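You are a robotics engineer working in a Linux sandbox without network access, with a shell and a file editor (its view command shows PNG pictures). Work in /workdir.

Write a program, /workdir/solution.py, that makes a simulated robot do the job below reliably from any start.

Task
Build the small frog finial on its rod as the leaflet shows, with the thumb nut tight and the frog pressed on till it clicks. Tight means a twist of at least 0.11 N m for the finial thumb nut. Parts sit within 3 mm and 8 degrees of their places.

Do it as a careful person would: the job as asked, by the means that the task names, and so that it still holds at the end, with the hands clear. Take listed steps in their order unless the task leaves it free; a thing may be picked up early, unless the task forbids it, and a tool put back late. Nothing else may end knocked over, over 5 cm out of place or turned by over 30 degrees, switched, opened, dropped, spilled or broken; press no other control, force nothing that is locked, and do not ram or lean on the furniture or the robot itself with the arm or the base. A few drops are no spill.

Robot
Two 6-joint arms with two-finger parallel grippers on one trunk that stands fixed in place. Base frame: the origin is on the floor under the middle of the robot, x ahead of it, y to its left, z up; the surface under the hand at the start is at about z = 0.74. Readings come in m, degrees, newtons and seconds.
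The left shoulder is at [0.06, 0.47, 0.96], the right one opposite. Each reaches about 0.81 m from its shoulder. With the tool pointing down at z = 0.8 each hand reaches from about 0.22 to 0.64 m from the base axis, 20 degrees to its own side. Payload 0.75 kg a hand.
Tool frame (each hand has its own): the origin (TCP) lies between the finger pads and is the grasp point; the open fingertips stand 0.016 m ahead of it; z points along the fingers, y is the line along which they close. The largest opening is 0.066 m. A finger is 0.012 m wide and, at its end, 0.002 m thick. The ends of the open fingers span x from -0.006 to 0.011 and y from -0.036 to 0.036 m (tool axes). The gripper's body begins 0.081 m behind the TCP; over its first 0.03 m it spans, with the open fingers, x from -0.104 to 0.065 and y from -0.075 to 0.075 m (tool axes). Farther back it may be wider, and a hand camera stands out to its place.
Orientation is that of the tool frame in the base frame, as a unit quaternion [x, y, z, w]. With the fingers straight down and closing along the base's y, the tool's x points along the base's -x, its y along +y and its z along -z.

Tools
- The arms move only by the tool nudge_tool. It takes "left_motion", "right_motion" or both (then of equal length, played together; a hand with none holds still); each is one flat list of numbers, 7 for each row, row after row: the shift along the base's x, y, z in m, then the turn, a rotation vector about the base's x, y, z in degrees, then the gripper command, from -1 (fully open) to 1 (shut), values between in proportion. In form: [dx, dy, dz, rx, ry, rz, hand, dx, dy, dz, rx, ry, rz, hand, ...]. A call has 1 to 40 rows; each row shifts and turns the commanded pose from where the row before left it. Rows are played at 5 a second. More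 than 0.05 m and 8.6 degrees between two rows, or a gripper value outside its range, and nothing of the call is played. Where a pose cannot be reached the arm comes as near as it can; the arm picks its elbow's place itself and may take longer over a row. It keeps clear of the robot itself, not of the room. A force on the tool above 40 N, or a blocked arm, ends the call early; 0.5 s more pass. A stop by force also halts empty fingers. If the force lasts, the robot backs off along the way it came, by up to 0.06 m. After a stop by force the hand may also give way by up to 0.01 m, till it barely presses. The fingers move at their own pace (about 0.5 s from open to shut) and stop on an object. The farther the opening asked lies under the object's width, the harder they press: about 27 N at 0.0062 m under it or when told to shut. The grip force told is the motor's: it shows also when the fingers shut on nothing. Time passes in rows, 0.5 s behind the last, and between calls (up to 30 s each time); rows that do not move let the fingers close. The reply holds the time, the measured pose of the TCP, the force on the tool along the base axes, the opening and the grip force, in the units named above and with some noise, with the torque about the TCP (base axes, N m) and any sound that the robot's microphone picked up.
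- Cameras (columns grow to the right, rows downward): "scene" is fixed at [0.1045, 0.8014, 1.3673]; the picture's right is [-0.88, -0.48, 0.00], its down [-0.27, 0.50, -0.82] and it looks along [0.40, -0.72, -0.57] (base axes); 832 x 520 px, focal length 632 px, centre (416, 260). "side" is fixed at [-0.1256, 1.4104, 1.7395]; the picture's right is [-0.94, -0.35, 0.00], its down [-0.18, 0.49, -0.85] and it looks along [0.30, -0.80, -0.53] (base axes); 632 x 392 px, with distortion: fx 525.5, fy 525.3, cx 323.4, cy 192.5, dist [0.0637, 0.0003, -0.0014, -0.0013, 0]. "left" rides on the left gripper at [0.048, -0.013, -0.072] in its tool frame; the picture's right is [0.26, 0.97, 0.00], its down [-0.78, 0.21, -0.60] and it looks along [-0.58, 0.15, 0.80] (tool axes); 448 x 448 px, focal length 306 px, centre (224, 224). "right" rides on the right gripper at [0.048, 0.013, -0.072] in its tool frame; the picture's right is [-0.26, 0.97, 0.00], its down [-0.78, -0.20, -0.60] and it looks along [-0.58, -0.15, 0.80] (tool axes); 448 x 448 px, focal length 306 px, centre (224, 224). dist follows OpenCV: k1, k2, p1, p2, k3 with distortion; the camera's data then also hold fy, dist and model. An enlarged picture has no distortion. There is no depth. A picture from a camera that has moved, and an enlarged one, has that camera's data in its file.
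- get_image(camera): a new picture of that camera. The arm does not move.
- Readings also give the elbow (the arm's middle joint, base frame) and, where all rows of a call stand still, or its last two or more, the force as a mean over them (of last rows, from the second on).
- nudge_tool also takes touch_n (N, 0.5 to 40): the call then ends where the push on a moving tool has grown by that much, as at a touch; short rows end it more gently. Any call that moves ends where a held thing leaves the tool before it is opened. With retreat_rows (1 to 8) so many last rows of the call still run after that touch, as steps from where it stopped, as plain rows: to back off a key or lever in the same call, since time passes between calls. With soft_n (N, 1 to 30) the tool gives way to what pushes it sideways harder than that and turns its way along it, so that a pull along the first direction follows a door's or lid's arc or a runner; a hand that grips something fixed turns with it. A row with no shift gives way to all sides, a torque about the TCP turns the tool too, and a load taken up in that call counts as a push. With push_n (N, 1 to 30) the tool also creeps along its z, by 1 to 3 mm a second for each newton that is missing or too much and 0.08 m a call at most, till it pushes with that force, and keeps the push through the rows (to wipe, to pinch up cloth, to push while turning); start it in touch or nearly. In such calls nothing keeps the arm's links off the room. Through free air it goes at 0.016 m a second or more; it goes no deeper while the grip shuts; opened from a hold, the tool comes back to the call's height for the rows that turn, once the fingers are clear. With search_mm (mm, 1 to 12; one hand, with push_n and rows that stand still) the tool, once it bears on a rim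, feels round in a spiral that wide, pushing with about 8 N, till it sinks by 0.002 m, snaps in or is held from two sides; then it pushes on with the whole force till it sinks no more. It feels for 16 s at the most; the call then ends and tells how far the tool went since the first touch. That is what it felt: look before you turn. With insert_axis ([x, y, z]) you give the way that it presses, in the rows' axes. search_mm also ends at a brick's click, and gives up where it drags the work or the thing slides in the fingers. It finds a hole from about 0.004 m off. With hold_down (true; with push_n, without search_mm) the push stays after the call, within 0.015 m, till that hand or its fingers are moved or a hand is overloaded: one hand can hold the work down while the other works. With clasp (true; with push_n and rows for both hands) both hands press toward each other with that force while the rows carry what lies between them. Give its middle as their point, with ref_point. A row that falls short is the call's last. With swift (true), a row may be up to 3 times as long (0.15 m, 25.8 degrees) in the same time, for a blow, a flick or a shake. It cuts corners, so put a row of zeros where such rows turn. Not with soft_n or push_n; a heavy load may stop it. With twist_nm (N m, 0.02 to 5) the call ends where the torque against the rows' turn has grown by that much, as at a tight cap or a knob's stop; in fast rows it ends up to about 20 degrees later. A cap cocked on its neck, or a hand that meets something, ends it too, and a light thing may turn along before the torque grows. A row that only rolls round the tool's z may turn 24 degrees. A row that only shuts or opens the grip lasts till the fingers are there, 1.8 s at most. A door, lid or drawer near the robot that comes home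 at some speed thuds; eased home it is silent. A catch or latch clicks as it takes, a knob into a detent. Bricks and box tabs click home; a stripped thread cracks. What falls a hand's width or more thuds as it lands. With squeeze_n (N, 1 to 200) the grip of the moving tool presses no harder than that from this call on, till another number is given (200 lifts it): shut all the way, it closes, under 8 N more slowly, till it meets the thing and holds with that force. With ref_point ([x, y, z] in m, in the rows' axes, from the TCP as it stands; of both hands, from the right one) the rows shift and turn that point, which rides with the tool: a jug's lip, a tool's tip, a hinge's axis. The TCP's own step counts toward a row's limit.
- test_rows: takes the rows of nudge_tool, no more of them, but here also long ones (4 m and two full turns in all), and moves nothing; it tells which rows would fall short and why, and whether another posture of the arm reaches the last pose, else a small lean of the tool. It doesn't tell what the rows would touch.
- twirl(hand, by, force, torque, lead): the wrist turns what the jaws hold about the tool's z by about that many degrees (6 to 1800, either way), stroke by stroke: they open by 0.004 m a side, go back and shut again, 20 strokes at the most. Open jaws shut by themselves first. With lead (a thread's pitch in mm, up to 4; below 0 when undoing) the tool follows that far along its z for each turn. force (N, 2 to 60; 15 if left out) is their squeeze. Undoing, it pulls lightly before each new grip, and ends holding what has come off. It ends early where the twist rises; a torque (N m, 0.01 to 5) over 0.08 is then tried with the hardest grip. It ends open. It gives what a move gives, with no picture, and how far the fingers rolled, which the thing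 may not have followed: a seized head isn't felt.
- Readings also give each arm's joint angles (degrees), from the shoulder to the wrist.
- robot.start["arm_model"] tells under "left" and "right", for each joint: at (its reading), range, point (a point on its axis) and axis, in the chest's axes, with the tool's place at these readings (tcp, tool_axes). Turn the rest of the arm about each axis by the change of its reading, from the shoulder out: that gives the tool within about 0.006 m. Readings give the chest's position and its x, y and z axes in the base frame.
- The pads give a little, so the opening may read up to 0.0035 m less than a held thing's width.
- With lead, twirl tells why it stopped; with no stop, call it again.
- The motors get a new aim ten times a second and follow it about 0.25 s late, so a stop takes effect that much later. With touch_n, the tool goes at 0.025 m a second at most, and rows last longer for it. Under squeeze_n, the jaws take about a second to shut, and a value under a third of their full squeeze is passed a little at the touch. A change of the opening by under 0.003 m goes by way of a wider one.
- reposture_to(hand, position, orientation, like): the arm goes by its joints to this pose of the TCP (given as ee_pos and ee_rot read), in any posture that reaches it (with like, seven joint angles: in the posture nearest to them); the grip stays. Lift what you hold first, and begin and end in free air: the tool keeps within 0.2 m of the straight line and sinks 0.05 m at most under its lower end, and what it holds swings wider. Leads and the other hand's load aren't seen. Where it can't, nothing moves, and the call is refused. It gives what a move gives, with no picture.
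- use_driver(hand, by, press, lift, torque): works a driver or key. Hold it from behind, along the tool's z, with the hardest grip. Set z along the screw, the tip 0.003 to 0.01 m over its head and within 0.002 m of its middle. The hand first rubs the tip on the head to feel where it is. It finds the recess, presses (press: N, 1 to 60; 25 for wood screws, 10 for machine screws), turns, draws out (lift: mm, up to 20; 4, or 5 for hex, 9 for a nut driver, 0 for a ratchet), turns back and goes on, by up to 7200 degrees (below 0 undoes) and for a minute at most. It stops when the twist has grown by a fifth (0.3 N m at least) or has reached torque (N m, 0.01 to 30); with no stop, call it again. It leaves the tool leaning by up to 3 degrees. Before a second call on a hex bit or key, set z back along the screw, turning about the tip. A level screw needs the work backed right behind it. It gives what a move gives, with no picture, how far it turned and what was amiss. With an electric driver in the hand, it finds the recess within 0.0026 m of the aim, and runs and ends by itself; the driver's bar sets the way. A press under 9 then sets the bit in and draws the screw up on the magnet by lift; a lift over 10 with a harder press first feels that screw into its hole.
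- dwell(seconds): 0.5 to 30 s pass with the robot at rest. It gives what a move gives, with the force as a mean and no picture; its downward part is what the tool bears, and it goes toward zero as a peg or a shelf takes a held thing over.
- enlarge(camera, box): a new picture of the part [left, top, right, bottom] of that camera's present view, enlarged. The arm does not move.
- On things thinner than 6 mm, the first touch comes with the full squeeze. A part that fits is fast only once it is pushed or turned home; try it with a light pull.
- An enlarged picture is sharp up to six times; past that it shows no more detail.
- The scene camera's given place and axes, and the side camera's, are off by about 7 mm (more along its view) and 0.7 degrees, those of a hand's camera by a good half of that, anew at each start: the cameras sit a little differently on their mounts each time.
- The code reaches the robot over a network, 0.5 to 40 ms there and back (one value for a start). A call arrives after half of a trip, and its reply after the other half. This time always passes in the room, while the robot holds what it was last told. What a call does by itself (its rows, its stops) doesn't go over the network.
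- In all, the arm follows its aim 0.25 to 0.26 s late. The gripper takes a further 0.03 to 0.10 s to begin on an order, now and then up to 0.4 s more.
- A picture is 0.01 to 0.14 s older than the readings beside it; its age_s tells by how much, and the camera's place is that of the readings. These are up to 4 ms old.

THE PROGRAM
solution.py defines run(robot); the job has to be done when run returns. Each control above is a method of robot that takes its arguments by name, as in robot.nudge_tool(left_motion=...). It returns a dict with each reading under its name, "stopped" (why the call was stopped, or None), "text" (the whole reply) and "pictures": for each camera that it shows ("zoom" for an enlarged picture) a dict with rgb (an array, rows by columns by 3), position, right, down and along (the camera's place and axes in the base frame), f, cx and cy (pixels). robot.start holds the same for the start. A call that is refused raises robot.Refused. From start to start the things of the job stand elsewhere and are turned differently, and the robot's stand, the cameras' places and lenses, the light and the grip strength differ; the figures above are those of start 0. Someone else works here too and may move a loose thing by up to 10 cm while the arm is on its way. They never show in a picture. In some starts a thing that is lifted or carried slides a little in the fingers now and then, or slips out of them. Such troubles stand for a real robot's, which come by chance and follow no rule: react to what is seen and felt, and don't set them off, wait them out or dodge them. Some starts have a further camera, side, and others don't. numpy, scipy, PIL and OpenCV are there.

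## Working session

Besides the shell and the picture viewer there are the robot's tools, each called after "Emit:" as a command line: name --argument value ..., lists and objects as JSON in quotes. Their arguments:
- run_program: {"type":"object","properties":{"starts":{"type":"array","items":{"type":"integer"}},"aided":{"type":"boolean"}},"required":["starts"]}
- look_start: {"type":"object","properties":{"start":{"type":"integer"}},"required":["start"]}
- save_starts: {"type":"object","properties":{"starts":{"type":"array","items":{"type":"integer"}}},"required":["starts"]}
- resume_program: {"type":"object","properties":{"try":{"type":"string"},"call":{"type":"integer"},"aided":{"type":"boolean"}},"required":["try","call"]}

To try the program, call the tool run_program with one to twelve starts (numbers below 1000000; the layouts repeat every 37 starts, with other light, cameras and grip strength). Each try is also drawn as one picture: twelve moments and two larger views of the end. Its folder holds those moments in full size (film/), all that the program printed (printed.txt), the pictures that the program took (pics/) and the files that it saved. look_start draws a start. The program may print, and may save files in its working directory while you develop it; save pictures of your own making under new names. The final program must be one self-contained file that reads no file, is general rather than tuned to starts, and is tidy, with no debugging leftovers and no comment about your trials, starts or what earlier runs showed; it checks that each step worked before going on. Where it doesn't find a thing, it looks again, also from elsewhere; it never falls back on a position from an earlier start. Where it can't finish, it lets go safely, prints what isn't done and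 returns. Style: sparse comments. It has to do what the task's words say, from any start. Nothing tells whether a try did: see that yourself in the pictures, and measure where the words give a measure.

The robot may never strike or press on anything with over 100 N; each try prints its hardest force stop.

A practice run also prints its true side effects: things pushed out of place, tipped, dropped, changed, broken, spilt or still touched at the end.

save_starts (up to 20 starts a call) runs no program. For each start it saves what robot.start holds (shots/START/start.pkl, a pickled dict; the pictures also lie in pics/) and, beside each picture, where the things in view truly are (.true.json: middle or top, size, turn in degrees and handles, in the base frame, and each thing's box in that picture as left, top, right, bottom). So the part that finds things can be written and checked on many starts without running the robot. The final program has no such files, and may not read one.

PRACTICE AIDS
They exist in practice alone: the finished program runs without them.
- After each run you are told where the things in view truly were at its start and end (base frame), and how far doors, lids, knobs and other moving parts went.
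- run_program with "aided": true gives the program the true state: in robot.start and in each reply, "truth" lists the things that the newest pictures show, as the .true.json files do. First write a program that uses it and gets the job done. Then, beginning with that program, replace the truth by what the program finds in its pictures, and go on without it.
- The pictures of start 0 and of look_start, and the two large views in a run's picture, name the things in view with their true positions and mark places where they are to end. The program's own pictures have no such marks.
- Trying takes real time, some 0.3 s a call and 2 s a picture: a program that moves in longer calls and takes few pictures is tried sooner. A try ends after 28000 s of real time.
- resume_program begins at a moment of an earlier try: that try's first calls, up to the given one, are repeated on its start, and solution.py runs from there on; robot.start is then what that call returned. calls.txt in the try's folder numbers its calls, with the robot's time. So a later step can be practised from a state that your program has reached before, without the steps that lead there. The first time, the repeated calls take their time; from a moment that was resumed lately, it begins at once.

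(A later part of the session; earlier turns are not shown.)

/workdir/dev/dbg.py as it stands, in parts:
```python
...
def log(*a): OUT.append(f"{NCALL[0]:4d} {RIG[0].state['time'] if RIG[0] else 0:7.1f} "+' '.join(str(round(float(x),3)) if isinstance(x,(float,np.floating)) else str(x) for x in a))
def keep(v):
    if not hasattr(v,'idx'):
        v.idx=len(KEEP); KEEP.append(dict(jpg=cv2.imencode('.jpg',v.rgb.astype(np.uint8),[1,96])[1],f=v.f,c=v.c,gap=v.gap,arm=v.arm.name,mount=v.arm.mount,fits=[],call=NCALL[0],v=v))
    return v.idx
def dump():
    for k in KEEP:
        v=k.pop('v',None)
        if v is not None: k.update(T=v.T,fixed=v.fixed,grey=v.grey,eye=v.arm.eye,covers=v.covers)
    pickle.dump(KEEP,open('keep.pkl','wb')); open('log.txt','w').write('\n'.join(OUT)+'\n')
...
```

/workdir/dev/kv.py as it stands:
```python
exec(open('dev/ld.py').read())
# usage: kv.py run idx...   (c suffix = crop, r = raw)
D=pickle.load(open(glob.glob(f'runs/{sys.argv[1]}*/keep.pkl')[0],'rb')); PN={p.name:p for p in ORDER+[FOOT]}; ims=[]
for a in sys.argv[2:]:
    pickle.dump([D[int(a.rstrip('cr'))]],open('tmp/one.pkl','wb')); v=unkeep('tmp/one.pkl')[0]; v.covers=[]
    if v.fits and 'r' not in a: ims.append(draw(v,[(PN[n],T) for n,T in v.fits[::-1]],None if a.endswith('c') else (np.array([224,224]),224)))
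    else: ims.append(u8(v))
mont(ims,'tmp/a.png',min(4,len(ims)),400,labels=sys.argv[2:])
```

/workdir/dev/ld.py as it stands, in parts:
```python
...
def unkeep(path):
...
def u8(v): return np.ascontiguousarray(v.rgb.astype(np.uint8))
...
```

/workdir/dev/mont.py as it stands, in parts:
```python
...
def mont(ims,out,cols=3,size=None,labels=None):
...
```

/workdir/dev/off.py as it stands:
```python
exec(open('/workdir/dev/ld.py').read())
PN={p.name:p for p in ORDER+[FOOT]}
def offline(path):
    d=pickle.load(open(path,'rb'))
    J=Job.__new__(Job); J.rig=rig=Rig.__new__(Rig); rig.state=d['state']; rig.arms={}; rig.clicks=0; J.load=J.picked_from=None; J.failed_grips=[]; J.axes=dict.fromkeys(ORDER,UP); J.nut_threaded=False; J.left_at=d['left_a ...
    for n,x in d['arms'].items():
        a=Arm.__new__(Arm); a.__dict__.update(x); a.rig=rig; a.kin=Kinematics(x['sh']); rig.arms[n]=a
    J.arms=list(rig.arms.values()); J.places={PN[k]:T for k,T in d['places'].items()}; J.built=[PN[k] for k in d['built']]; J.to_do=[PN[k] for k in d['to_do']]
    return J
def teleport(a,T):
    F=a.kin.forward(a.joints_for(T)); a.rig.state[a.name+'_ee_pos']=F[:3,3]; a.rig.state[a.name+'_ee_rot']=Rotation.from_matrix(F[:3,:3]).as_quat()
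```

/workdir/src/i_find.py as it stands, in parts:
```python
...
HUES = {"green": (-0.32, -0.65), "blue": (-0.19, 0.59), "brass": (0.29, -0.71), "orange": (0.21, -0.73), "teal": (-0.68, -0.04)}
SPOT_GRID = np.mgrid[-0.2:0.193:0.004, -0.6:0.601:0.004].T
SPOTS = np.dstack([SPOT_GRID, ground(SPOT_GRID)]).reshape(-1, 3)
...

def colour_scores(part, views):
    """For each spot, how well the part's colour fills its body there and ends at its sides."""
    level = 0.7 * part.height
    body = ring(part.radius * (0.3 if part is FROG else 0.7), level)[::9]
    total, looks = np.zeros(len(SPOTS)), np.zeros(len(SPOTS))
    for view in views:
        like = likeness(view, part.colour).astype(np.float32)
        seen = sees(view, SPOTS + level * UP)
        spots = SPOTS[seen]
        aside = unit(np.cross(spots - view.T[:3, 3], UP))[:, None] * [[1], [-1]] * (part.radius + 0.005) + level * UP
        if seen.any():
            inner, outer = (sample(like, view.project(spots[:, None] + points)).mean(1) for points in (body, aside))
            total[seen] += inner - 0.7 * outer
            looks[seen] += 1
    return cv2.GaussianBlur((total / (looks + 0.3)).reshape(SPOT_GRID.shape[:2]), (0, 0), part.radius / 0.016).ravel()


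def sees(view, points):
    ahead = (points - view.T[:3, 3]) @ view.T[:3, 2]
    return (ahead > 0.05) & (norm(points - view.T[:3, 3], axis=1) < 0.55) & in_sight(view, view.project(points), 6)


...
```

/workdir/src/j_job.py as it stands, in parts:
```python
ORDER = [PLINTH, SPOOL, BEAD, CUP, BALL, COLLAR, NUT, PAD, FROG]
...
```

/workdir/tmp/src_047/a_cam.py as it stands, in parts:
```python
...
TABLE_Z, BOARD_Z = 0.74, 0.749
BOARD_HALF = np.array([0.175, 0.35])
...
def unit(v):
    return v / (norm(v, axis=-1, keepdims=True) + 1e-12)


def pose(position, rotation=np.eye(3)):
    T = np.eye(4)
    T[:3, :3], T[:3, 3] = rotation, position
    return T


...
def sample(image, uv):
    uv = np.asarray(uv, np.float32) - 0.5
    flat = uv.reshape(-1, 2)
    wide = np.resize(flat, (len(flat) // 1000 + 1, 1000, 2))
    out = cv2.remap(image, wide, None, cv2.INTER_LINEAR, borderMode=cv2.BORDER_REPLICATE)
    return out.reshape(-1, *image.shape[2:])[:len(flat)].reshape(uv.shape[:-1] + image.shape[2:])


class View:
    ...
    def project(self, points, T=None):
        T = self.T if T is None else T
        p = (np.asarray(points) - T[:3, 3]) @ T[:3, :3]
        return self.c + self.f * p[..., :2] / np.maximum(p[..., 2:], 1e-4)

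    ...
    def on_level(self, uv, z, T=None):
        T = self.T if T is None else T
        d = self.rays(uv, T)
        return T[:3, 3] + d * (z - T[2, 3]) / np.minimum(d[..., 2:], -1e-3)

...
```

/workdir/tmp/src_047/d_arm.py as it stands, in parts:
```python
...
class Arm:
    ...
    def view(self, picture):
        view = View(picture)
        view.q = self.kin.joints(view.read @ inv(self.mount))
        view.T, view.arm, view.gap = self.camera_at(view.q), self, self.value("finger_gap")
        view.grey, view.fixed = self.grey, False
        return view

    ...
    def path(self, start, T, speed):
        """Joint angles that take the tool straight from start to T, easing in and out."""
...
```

```bash
cd /workdir; head -50 runs/048_start46/log.txt | cut -c1-200; echo; head -45 runs/048_start60/log.txt | cut -c1-200
```

```text
  10    40.3    nofix 7
  12    49.7    nofix 9
  14    57.3 take_stock  
  14    57.3    option foot 0.87 [64.4 -1. ] 0
  14    57.3    option plinth disc 0.12 [-75.1 163.3] 0
  14    57.3    option plinth disc 0.16 [-123.1  315.3] 0
  14    57.3    option plinth disc 0.81 [  85.5 -278.8] 0
  14    57.3    option waisted spool 0.83 [ 18.3 128.8] 0
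  14    57.3    option bead ring 0.78 [-49.9 110.2] 0
  14    57.3    option flared cup 0.23 [-71.6 284.1] 0
  14    57.3    option finial ball 0.74 [-130.8  131. ] 0
  14    57.3    option neck collar 0.15 [-162.3  318.7] 0
  14    57.3    option neck collar 0.2 [-78.1 279.8] 0
  14    57.3    option neck collar 0.11 [-91.6 329.7] 0
  14    57.3    option neck collar 0.16 [-161.8  266.8] 0
  14    57.3    option neck collar 0.13 [-83.9 145.7] 0
  14    57.3    option thumb nut 0.83 [-70.7 285. ] 0
  14    57.3    option lily pad 0.79 [-134.7  -40.7] 0
  14    57.3    option frog 0.76 [  -0.4 -267.2] -128
  14    57.3 seek flared cup 
  14    57.3 seek neck collar 
  18    91.2    option neck collar 0.14 [-157.8  332.9] 0
  18    91.2    any_pose neck collar 0 [-152.  312.  749.] [12, 13, 14] None [(0.14, 0), (0.09, 94), (0.09, 88), (0.09, 84)]
  22   123.7    option neck collar 0.0 [-73.7 285.7] 0
  22   123.7    any_pose neck collar 0 [-88. 260. 749.] [15, 16, 17] None [(0.17, 0), (0.15, 180), (0.11, 142), (0.11, 137)]
  26   153.7    option neck collar 0.0 [-129.5  144.3] 0
  26   153.7    any_pose neck collar 1 [-100.  156.  749.] [18, 19, 20] None [(0.27, 180), (0.2, 0), (0.06, 60), (0.05, 133)]
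  30   186.4    option neck collar 0.09 [-138.3  333.3] 0
  30   186.4    any_pose neck collar 0 [-108.  316.  749.] [21, 22, 23] None [(0.09, 79), (0.09, 0), (0.08, 111), (0.08, 93)]
  34   219.7    option neck collar 0.09 [-157.8  293.5] 0
  34   219.7    any_pose neck collar 0 [-156.  280.  749.] [24, 25, 26] None [(0.09, 99), (0.08, 108), (0.08, 80), (0.08, 80)]
  47   276.7 take_stock  
  47   276.7    option foot 0.83 [64.5 -0.8] 0
  47   276.7    option plinth disc 0.14 [-121.9  318.5] 0
  47   276.7    option plinth disc 0.14 [-80.8 244.2] 0
  47   276.7    option plinth disc 0.78 [  85.2 -278.8] 0
  47   276.7    option waisted spool 0.33 [ -10.7 -267.4] 0
  47   276.7    option waisted spool 0.85 [ 18.2 129.1] 0
  47   276.7    option bead ring 0.84 [-49.7 110.1] 0
  47   276.7    option flared cup 0.26 [-72.2 283.6] 0
  47   276.7    option finial ball 0.31 [ -17.2 -268.7] 0
  47   276.7    option finial ball 0.29 [-132.9  126.6] 0
  47   276.7    option finial ball 0.2 [ 23.3 -13. ] 0
  47   276.7    option finial ball 0.21 [27.  12.1] 0
  47   276.7    option finial ball 0.25 [  5.1 117.1] 0
  47   276.7    option neck collar 0.11 [-68.3 254.8] 0
  47   276.7    option neck collar 0.09 [-116.9  307.1] 0
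  47   276.7    option neck collar 0.21 [-169.2  284.3] 0
  47   276.7    option neck collar 0.24 [-169.   329.8] 0
  47   276.7    option neck collar 0.1 [-71.6 328.1] 0

  14    58.9 take_stock  
  14    58.9    option foot 0.79 [102.4 -54.9] 0
  14    58.9    option plinth disc 0.7 [  10.7 -323.8] 0
  14    58.9    option waisted spool 0.84 [142.8  99.9] 0
  14    58.9    option bead ring 0.8 [-132.5   75.2] 0
  14    58.9    option flared cup 0.25 [-153.9    8.7] 0
  14    58.9    option flared cup 0.75 [  95.1 -235.9] 0
  14    58.9    option finial ball 0.85 [-11.8 104.1] 0
  14    58.9    option neck collar 0.27 [  60.2 -328.3] 0
  14    58.9    option neck collar 0.14 [-131.1  290.7] 0
  14    58.9    option neck collar 0.22 [-157.5   51.5] 0
  14    58.9    option neck collar 0.14 [-153.8  120.9] 0
  14    58.9    option neck collar 0.2 [150.5 328.6] 0
  14    58.9    option thumb nut 0.89 [-152.5   10.2] 0
  14    58.9    option lily pad 0.77 [-89.6 311.1] 0
  14    58.9    option frog 0.77 [-54.  -91.5] 27
  14    58.9 seek neck collar 
  18    87.5    option neck collar 0.13 [ 14.5 -76.5] 0
  18    87.5    any_pose neck collar 1 [-28. -60. 749.] [12, 13, 14] None [(0.1, 0), (0.06, 180), (0.06, 160), (0.06, 159)]
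  22   117.9    option neck collar 0.1 [  40.  -364.5] 0
  22   117.9    any_pose neck collar 0 [  52. -348.  749.] [15, 16, 17] None [(0.13, 42), (0.13, 42), (0.12, 43), (0.12, 42)]
  26   149.4    option neck collar 0.08 [-93.   42.1] 0
  26   149.4    any_pose neck collar 1 [-156.   52.  749.] [18, 19, 20] None [(0.08, 142), (0.08, 140), (0.07, 158), (0.07, 153)]
  30   182.3    option neck collar 0.1 [-157.4  285.4] 0
  30   182.3    any_pose neck collar 0 [-136.  296.  749.] [21, 22, 23] None [(0.09, 2), (0.09, 0), (0.06, 180), (0.06, 179)]
  34   215.3    option neck collar 0.15 [-165.5  126.4] 0
  34   215.3    any_pose neck collar 0 [-156.  128.  749.] [24, 25, 26] None [(0.12, 0), (0.11, 144), (0.09, 132), (0.08, 143)]
  47   267.9 take_stock  
  47   267.9    option foot 0.81 [102.4 -54.8] 0
  47   267.9    option plinth disc 0.08 [ -82.2 -238.9] 0
  47   267.9    option plinth disc 0.23 [-160.7  327.8] 0
  47   267.9    option plinth disc 0.12 [-148.3 -297.2] 0
  47   267.9    option plinth disc 0.11 [-145.3 -210.6] 0
  47   267.9    option plinth disc 0.4 [  14.9 -326.8] 0
  47   267.9    option waisted spool 0.82 [143. 100.] 0
  47   267.9    option bead ring 0.83 [-105.2   -2.7] 0
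  47   267.9    option flared cup 0.79 [  95.  -235.6] 0
  47   267.9    option finial ball 0.84 [-11.7 104.2] 0
  47   267.9    option neck collar 0.13 [-156.9 -287.4] 0
  47   267.9    option neck collar 0.11 [ -48.2 -327.7] 0
  47   267.9    option neck collar 0.28 [-169.1  340.3] 0
  47   267.9    option neck collar 0.24 [ 74.8 338. ] 0
  47   267.9    option neck collar 0.18 [152.6 332.6] 0
  47   267.9    option thumb nut 0.9 [-152.7   10.2] 0
  47   267.9    option lily pad 0.76 [-89.6 311.1] 0
```

```bash
cd /workdir && python3 dev/kv.py 048_start46 0r 1r 2r 3r 4r 5r 6r 7r 8r 9r 10r 11r && cp tmp/a.png tmp/b.png && python3 dev/kv.py 048_start60 0r 1r 2r 3r 4r 5r 6r 7r 8r 9r 10r 11r
```

```text
(no output)
```

View /workdir/tmp/b.png

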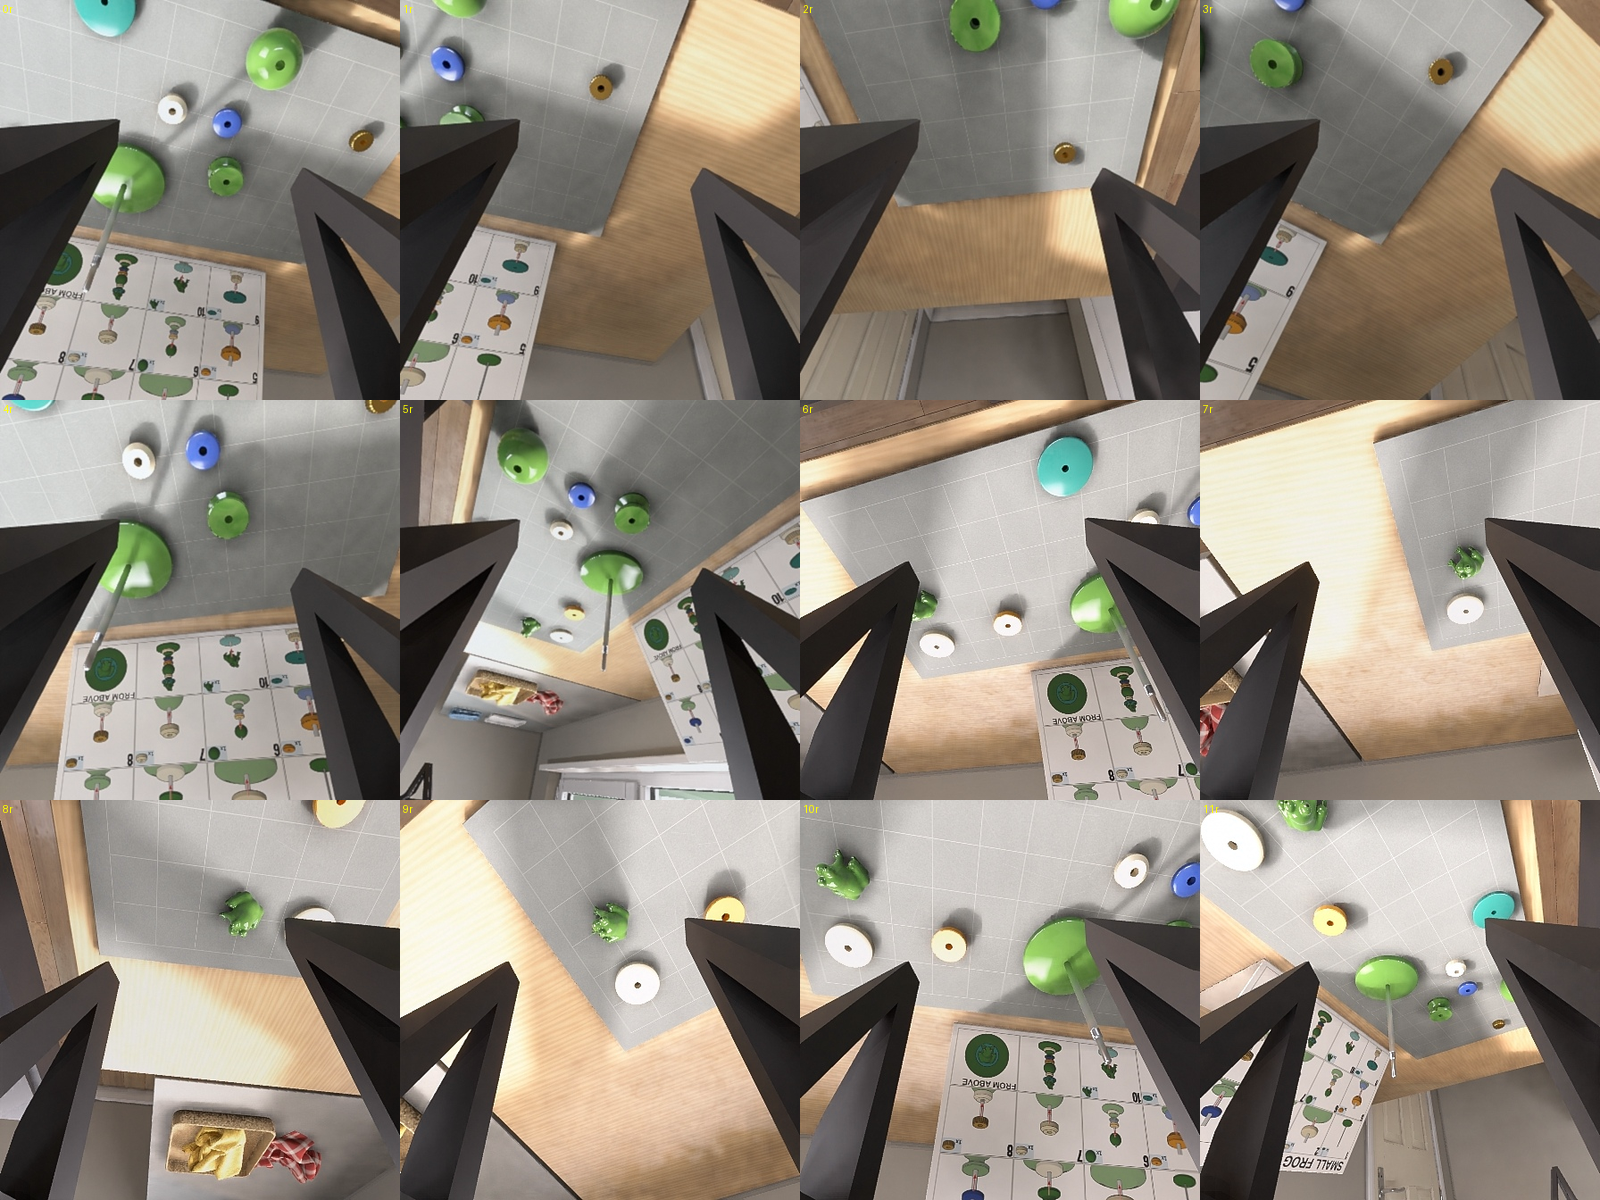

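View /workdir/tmp/a.png

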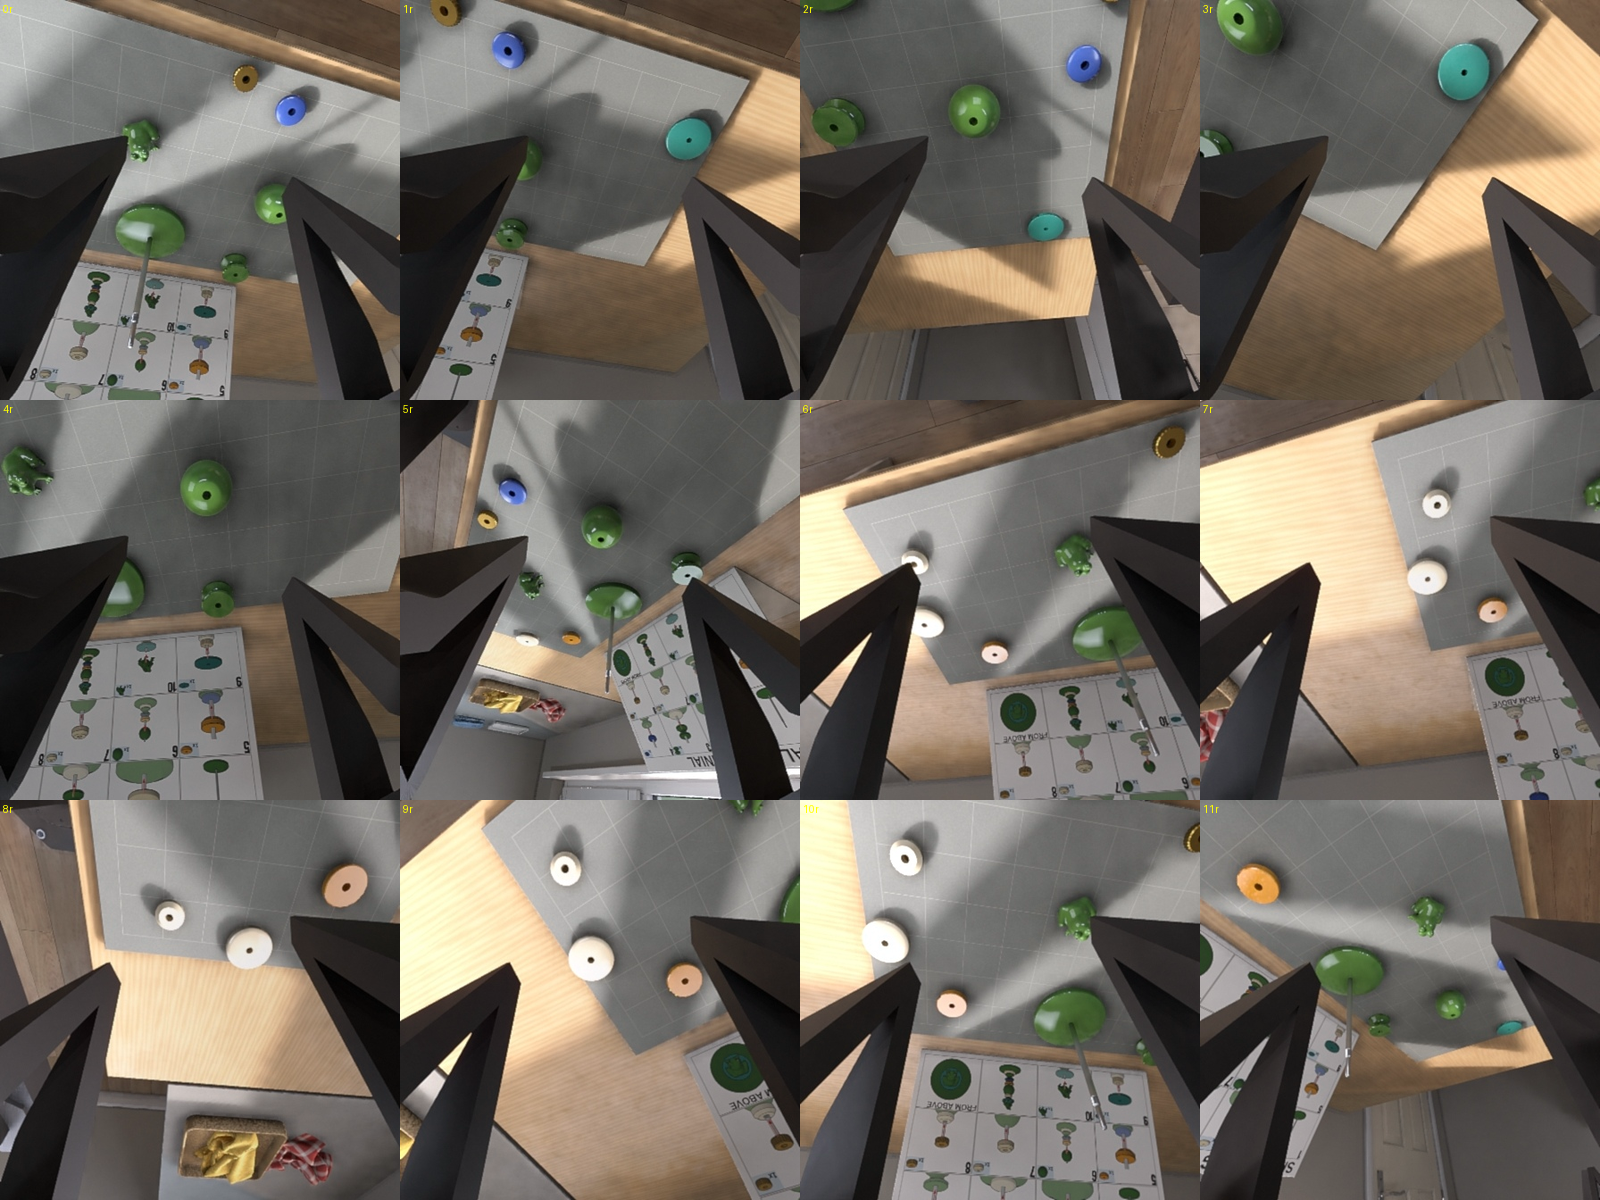

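```bash
cd /workdir; mkdir -p tmp/bench; cat > tmp/g0.py <<'E'
exec(open('dev/off.py').read())
import os,re
for r in sorted(glob.glob('runs/03[4-9]*')+glob.glob('runs/04*')):
    if not (os.path.exists(r+'/mount_disc.pkl') and os.path.exists(r+'/keep.pkl')): continue
    D=pickle.load(open(r+'/keep.pkl','rb')); d=pickle.load(open(r+'/mount_disc.pkl','rb'))
    if int(r[5:8]) in (38,39,45): continue
    first=int(re.search(r'^\s*(\d+) .*take_stock',open(r+'/log.txt').read(),re.M).group(1))
    V=[k for k in D if k['call']<=first]
    P=d['places']; F=P['foot'][:3,3]
    extra={'048_start46':{'flared cup':(3,-151),'neck collar':(-115,41)},'048_start60':{'neck collar':(-192,-238),'bead ring':(-235,130)}}.get(r[5:],{})
    for k,v in extra.items(): P[k]=pose(F+np.r_[v,0]/1e3)
    pickle.dump(V,open(f'tmp/bench/{r[5:]}.pkl','wb')); pickle.dump(P,open(f'tmp/bench/{r[5:]}.P','wb'))
    print(r,len(V),len(P),end='; ')
E
python3 tmp/g0.py
cat > tmp/g1.py <<'E'
exec(open('dev/off.py').read())
import os
for f in sys.argv[2:]: exec(open(f).read())
rows=[]
for f in sorted(glob.glob('tmp/bench/*.pkl')):
    V=[v for v in unkeep(f) if v.fixed]; P=pickle.load(open(f[:-3]+'P','rb'))
    for v in V: v.covers=[]
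    for k,part in enumerate(ORDER):
        if sys.argv[1]!='all' and part.colour not in sys.argv[1]: continue
        s=colour_scores(part,V)*np.where(SPOTS[:,2]<BOARD_Z,.6,1); d=norm(SPOTS[:,:2]-P[part.name][:2,3],axis=1)
        far=np.all([norm(SPOTS[:,:2]-T[:2,3],axis=1)>.7*(part.radius+PN[n].radius) for n,T in P.items()],0)
        oth=max(s[norm(SPOTS[:,:2]-T[:2,3],axis=1)<.02].max() for n,T in P.items() if n!=part.name and PN[n].colour!=part.colour)
        rows.append((f[10:-4],part.name,s[d<.014].max(),s[far].max(),oth))
for n in dict.fromkeys(r[1] for r in rows):
    R=[r for r in rows if r[1]==n]; a=np.array([r[2:] for r in R])
    print(n,'true',np.percentile(a[:,0],[0,10,50]),'false',np.percentile(a[:,1],[50,90,100]),'other',np.percentile(a[:,2],[50,100]))
    print('    ',[(r[0][:3]+r[0][9:],round(float(r[2]),2),round(float(r[3]),2)) for r in sorted(R,key=lambda r:r[2]-r[3])[:5]])
E
time python3 tmp/g1.py all
```

```text
runs/034_start0 12 10; runs/034_start1 12 10; runs/034_start10 12 10; runs/034_start11 12 10; runs/034_start12 12 10; runs/034_start13 12 10; runs/034_start14 12 10; runs/034_start15 12 10; runs/034_start5 12 10; runs/034_start7 12 10; runs/034_start8 12 10; runs/034_start9 12 10; runs/037_start12 12 10; runs/037_start16 12 10; runs/037_start17 12 10; runs/037_start18 12 10; runs/037_start19 12 10; runs/037_start5 12 10; runs/044_start122 12 10; runs/044_start150 12 10; runs/044_start157 12 10; runs/044_start166 12 10; runs/044_start80 12 10; runs/044_start90 12 10; runs/046_start20 12 10; runs/046_start21 12 10; runs/046_start22 12 10; runs/046_start23 12 10; runs/046_start24 12 10; runs/046_start25 12 10; runs/046_start26 12 10; runs/047_start39 12 10; runs/047_start57 12 10; runs/047_start61 12 10; runs/047_start62 12 10; runs/048_start38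 12 10; runs/048_start40 12 10; runs/048_start44 12 10; runs/048_start46 12 10; runs/048_start50 12 10; runs/048_start57 12 10; runs/048_start58 12 10; runs/048_start60 12 10; runs/048_start61 12 10; runs/048_start62 12 10; plinth disc true [0.39 0.44 0.58] false [0.27 0.38 0.49] other [0.14 0.33]
     [('04846', 0.39, 0.39), ('044166', 0.44, 0.41), ('04860', 0.54, 0.49), ('0348', 0.51, 0.43), ('04762', 0.43, 0.32)]
waisted spool true [0.48 0.59 0.7 ] false [0.27 0.32 0.36] other [0.   0.05]
     [('04622', 0.48, 0.33), ('0347', 0.6, 0.35), ('044150', 0.58, 0.3), ('03718', 0.56, 0.27), ('04739', 0.6, 0.3)]
bead ring true [0.49 0.54 0.63] false [0.14 0.19 0.23] other [0. 0.]
     [('04861', 0.49, 0.18), ('04761', 0.51, 0.18), ('04840', 0.56, 0.21), ('04622', 0.6, 0.23), ('04624', 0.55, 0.17)]
flared cup true [0.12 0.24 0.57] false [0.13 0.16 0.18] other [0.25 0.3 ]
     [('04480', 0.19, 0.15), ('04846', 0.12, 0.07), ('04860', 0.19, 0.11), ('04861', 0.17, 0.08), ('04761', 0.17, 0.08)]
finial ball true [0.09 0.51 0.63] false [0.27 0.33 0.36] other [0.   0.07]
     [('03716', 0.09, 0.28), ('04490', 0.46, 0.28), ('0340', 0.5, 0.28), ('03414', 0.51, 0.26), ('03718', 0.51, 0.26)]
neck collar true [0.36 0.47 0.59] false [0.29 0.43 0.53] other [0.19 0.38]
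     [('04860', 0.36, 0.51), ('04624', 0.42, 0.53), ('04846', 0.36, 0.42), ('03410', 0.54, 0.52), ('04626', 0.48, 0.38)]
thumb nut true [0.17 0.48 0.7 ] false [0.18 0.24 0.26] other [0.52 0.66]
     [('03719', 0.17, 0.24), ('03412', 0.41, 0.23), ('04626', 0.42, 0.21), ('03712', 0.41, 0.18), ('03413', 0.48, 0.18)]
lily pad true [0.42 0.52 0.57] false [0.14 0.18 0.2 ] other [0.   0.01]
     [('04480', 0.42, 0.16), ('0340', 0.47, 0.16), ('044150', 0.45, 0.12), ('03712', 0.5, 0.14), ('0349', 0.52, 0.16)]
frog true [0.71 0.73 0.75] false [0.35 0.47 0.55] other [0.   0.06]
     [('04838', 0.77, 0.54), ('0341', 0.78, 0.55), ('04480', 0.72, 0.47), ('044150', 0.74, 0.48), ('03718', 0.73, 0.45)]
real	2m37.352s
user	2m31.473s
sys	0m0.186s
```

```bash
cd /workdir && cat > tmp/n1.py <<'E'
def ground_light(view, radius):
    """For each pixel, how much brighter than the board's grey the ground is there, as in a patch of sunlight."""
    light = sample(view.soft, view.project(SPOTS))[:, 0] / 1.05 - view.grey.mean()
    plan = np.where(sees(view, SPOTS), light, 9).reshape(SPOT_GRID.shape[:2]).astype(np.float32)
    disc = cv2.getStructuringElement(cv2.MORPH_ELLIPSE, (2 * int(radius / 0.004) + 5,) * 2)
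    plan = np.clip(cv2.morphologyEx(cv2.medianBlur(plan, 3), cv2.MORPH_OPEN, disc), 0, 0.8)
    return sample(plan, (under(view) - SPOT_GRID[0, 0]) / 0.004 + 0.5)

def under(view):
    return np.clip(view.on_level(np.mgrid[:view.size[0], :view.size[1]].T + 0.5, BOARD_Z)[..., :2], -1, 1)

def likeness(view, part):
    logs = cv2.GaussianBlur(view.logs, (0, 0), 1.0) - view.grey
    hue, light = logs[..., [0, 2]] - logs[..., [1]], logs.mean(2)
    if part.colour == "cream":
        light = light - ground_light(view, part.radius)
        return np.clip(light / 0.15 - 0.5, 0, 1) * np.clip((0.25 - norm(hue - [0.05, -0.05], axis=2)) / 0.1, 0, 1)
    along = hue @ unit(np.array(HUES[part.colour]))
    askew = np.arccos(np.clip(along / (norm(hue, axis=2) + 1e-6), -1, 1))
    palest = 0.2
    if part.colour in ("brass", "orange"): palest = np.where(np.all(np.abs(under(view)) < BOARD_HALF-0.005, 2), 0.15, 0.38)
    return np.clip((along - palest) / 0.2, 0, 1) * np.clip((0.55 - askew) / 0.25, 0, 1)
exec(open('src/i_find.py').read().split('def colour_scores')[1].split('def sees')[0].join(['def colour_scores','']).replace('part.colour','part'))
E
time python3 tmp/g1.py cream,orange,brass tmp/n1.py
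cat > tmp/g2.py <<'E'
exec(open('dev/off.py').read())
exec(open(sys.argv[1]).read())
part=globals()[sys.argv[2]]; ims=[]
for a in sys.argv[3:]:
    r,i=a.split(':'); D=pickle.load(open(f'runs/{r}/keep.pkl','rb')); pickle.dump([D[int(k)] for k in i.split(',')],open('tmp/one.pkl','wb'))
    for v in unkeep('tmp/one.pkl'):
        v.covers=[]; l=likeness(v,part); im=u8(v); im[...,1]=im[...,1]*(1-l); ims.append(im)
mont(ims,'tmp/a.png',4,400)
E
python3 tmp/g2.py tmp/n1.py COLLAR 048_start46:0,4,5,10,11,6 048_start60:0,1,6,8,10,11
```

```text
plinth disc true [0.37 0.48 0.58] false [0.22 0.31 0.5 ] other [0.13 0.32]
     [('04860', 0.59, 0.5), ('04862', 0.37, 0.24), ('04846', 0.4, 0.27), ('04762', 0.37, 0.24), ('04624', 0.54, 0.35)]
flared cup true [0.26 0.44 0.65] false [0.16 0.19 0.2 ] other [0.32 0.41]
     [('04480', 0.26, 0.19), ('04860', 0.28, 0.16), ('04846', 0.29, 0.11), ('04757', 0.43, 0.18), ('04623', 0.42, 0.17)]
neck collar true [0.39 0.49 0.58] false [0.24 0.34 0.54] other [0.19 0.4 ]
     [('04624', 0.39, 0.44), ('04860', 0.56, 0.54), ('04846', 0.47, 0.33), ('04626', 0.5, 0.34), ('0348', 0.57, 0.37)]
thumb nut true [0.17 0.6  0.77] false [0.24 0.27 0.33] other [0.52 0.64]
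     [('03719', 0.17, 0.33), ('03412', 0.42, 0.24), ('03712', 0.42, 0.2), ('04626', 0.57, 0.26), ('03413', 0.58, 0.23)]
real	1m42.487s
user	1m39.923s
sys	0m0.717s
```

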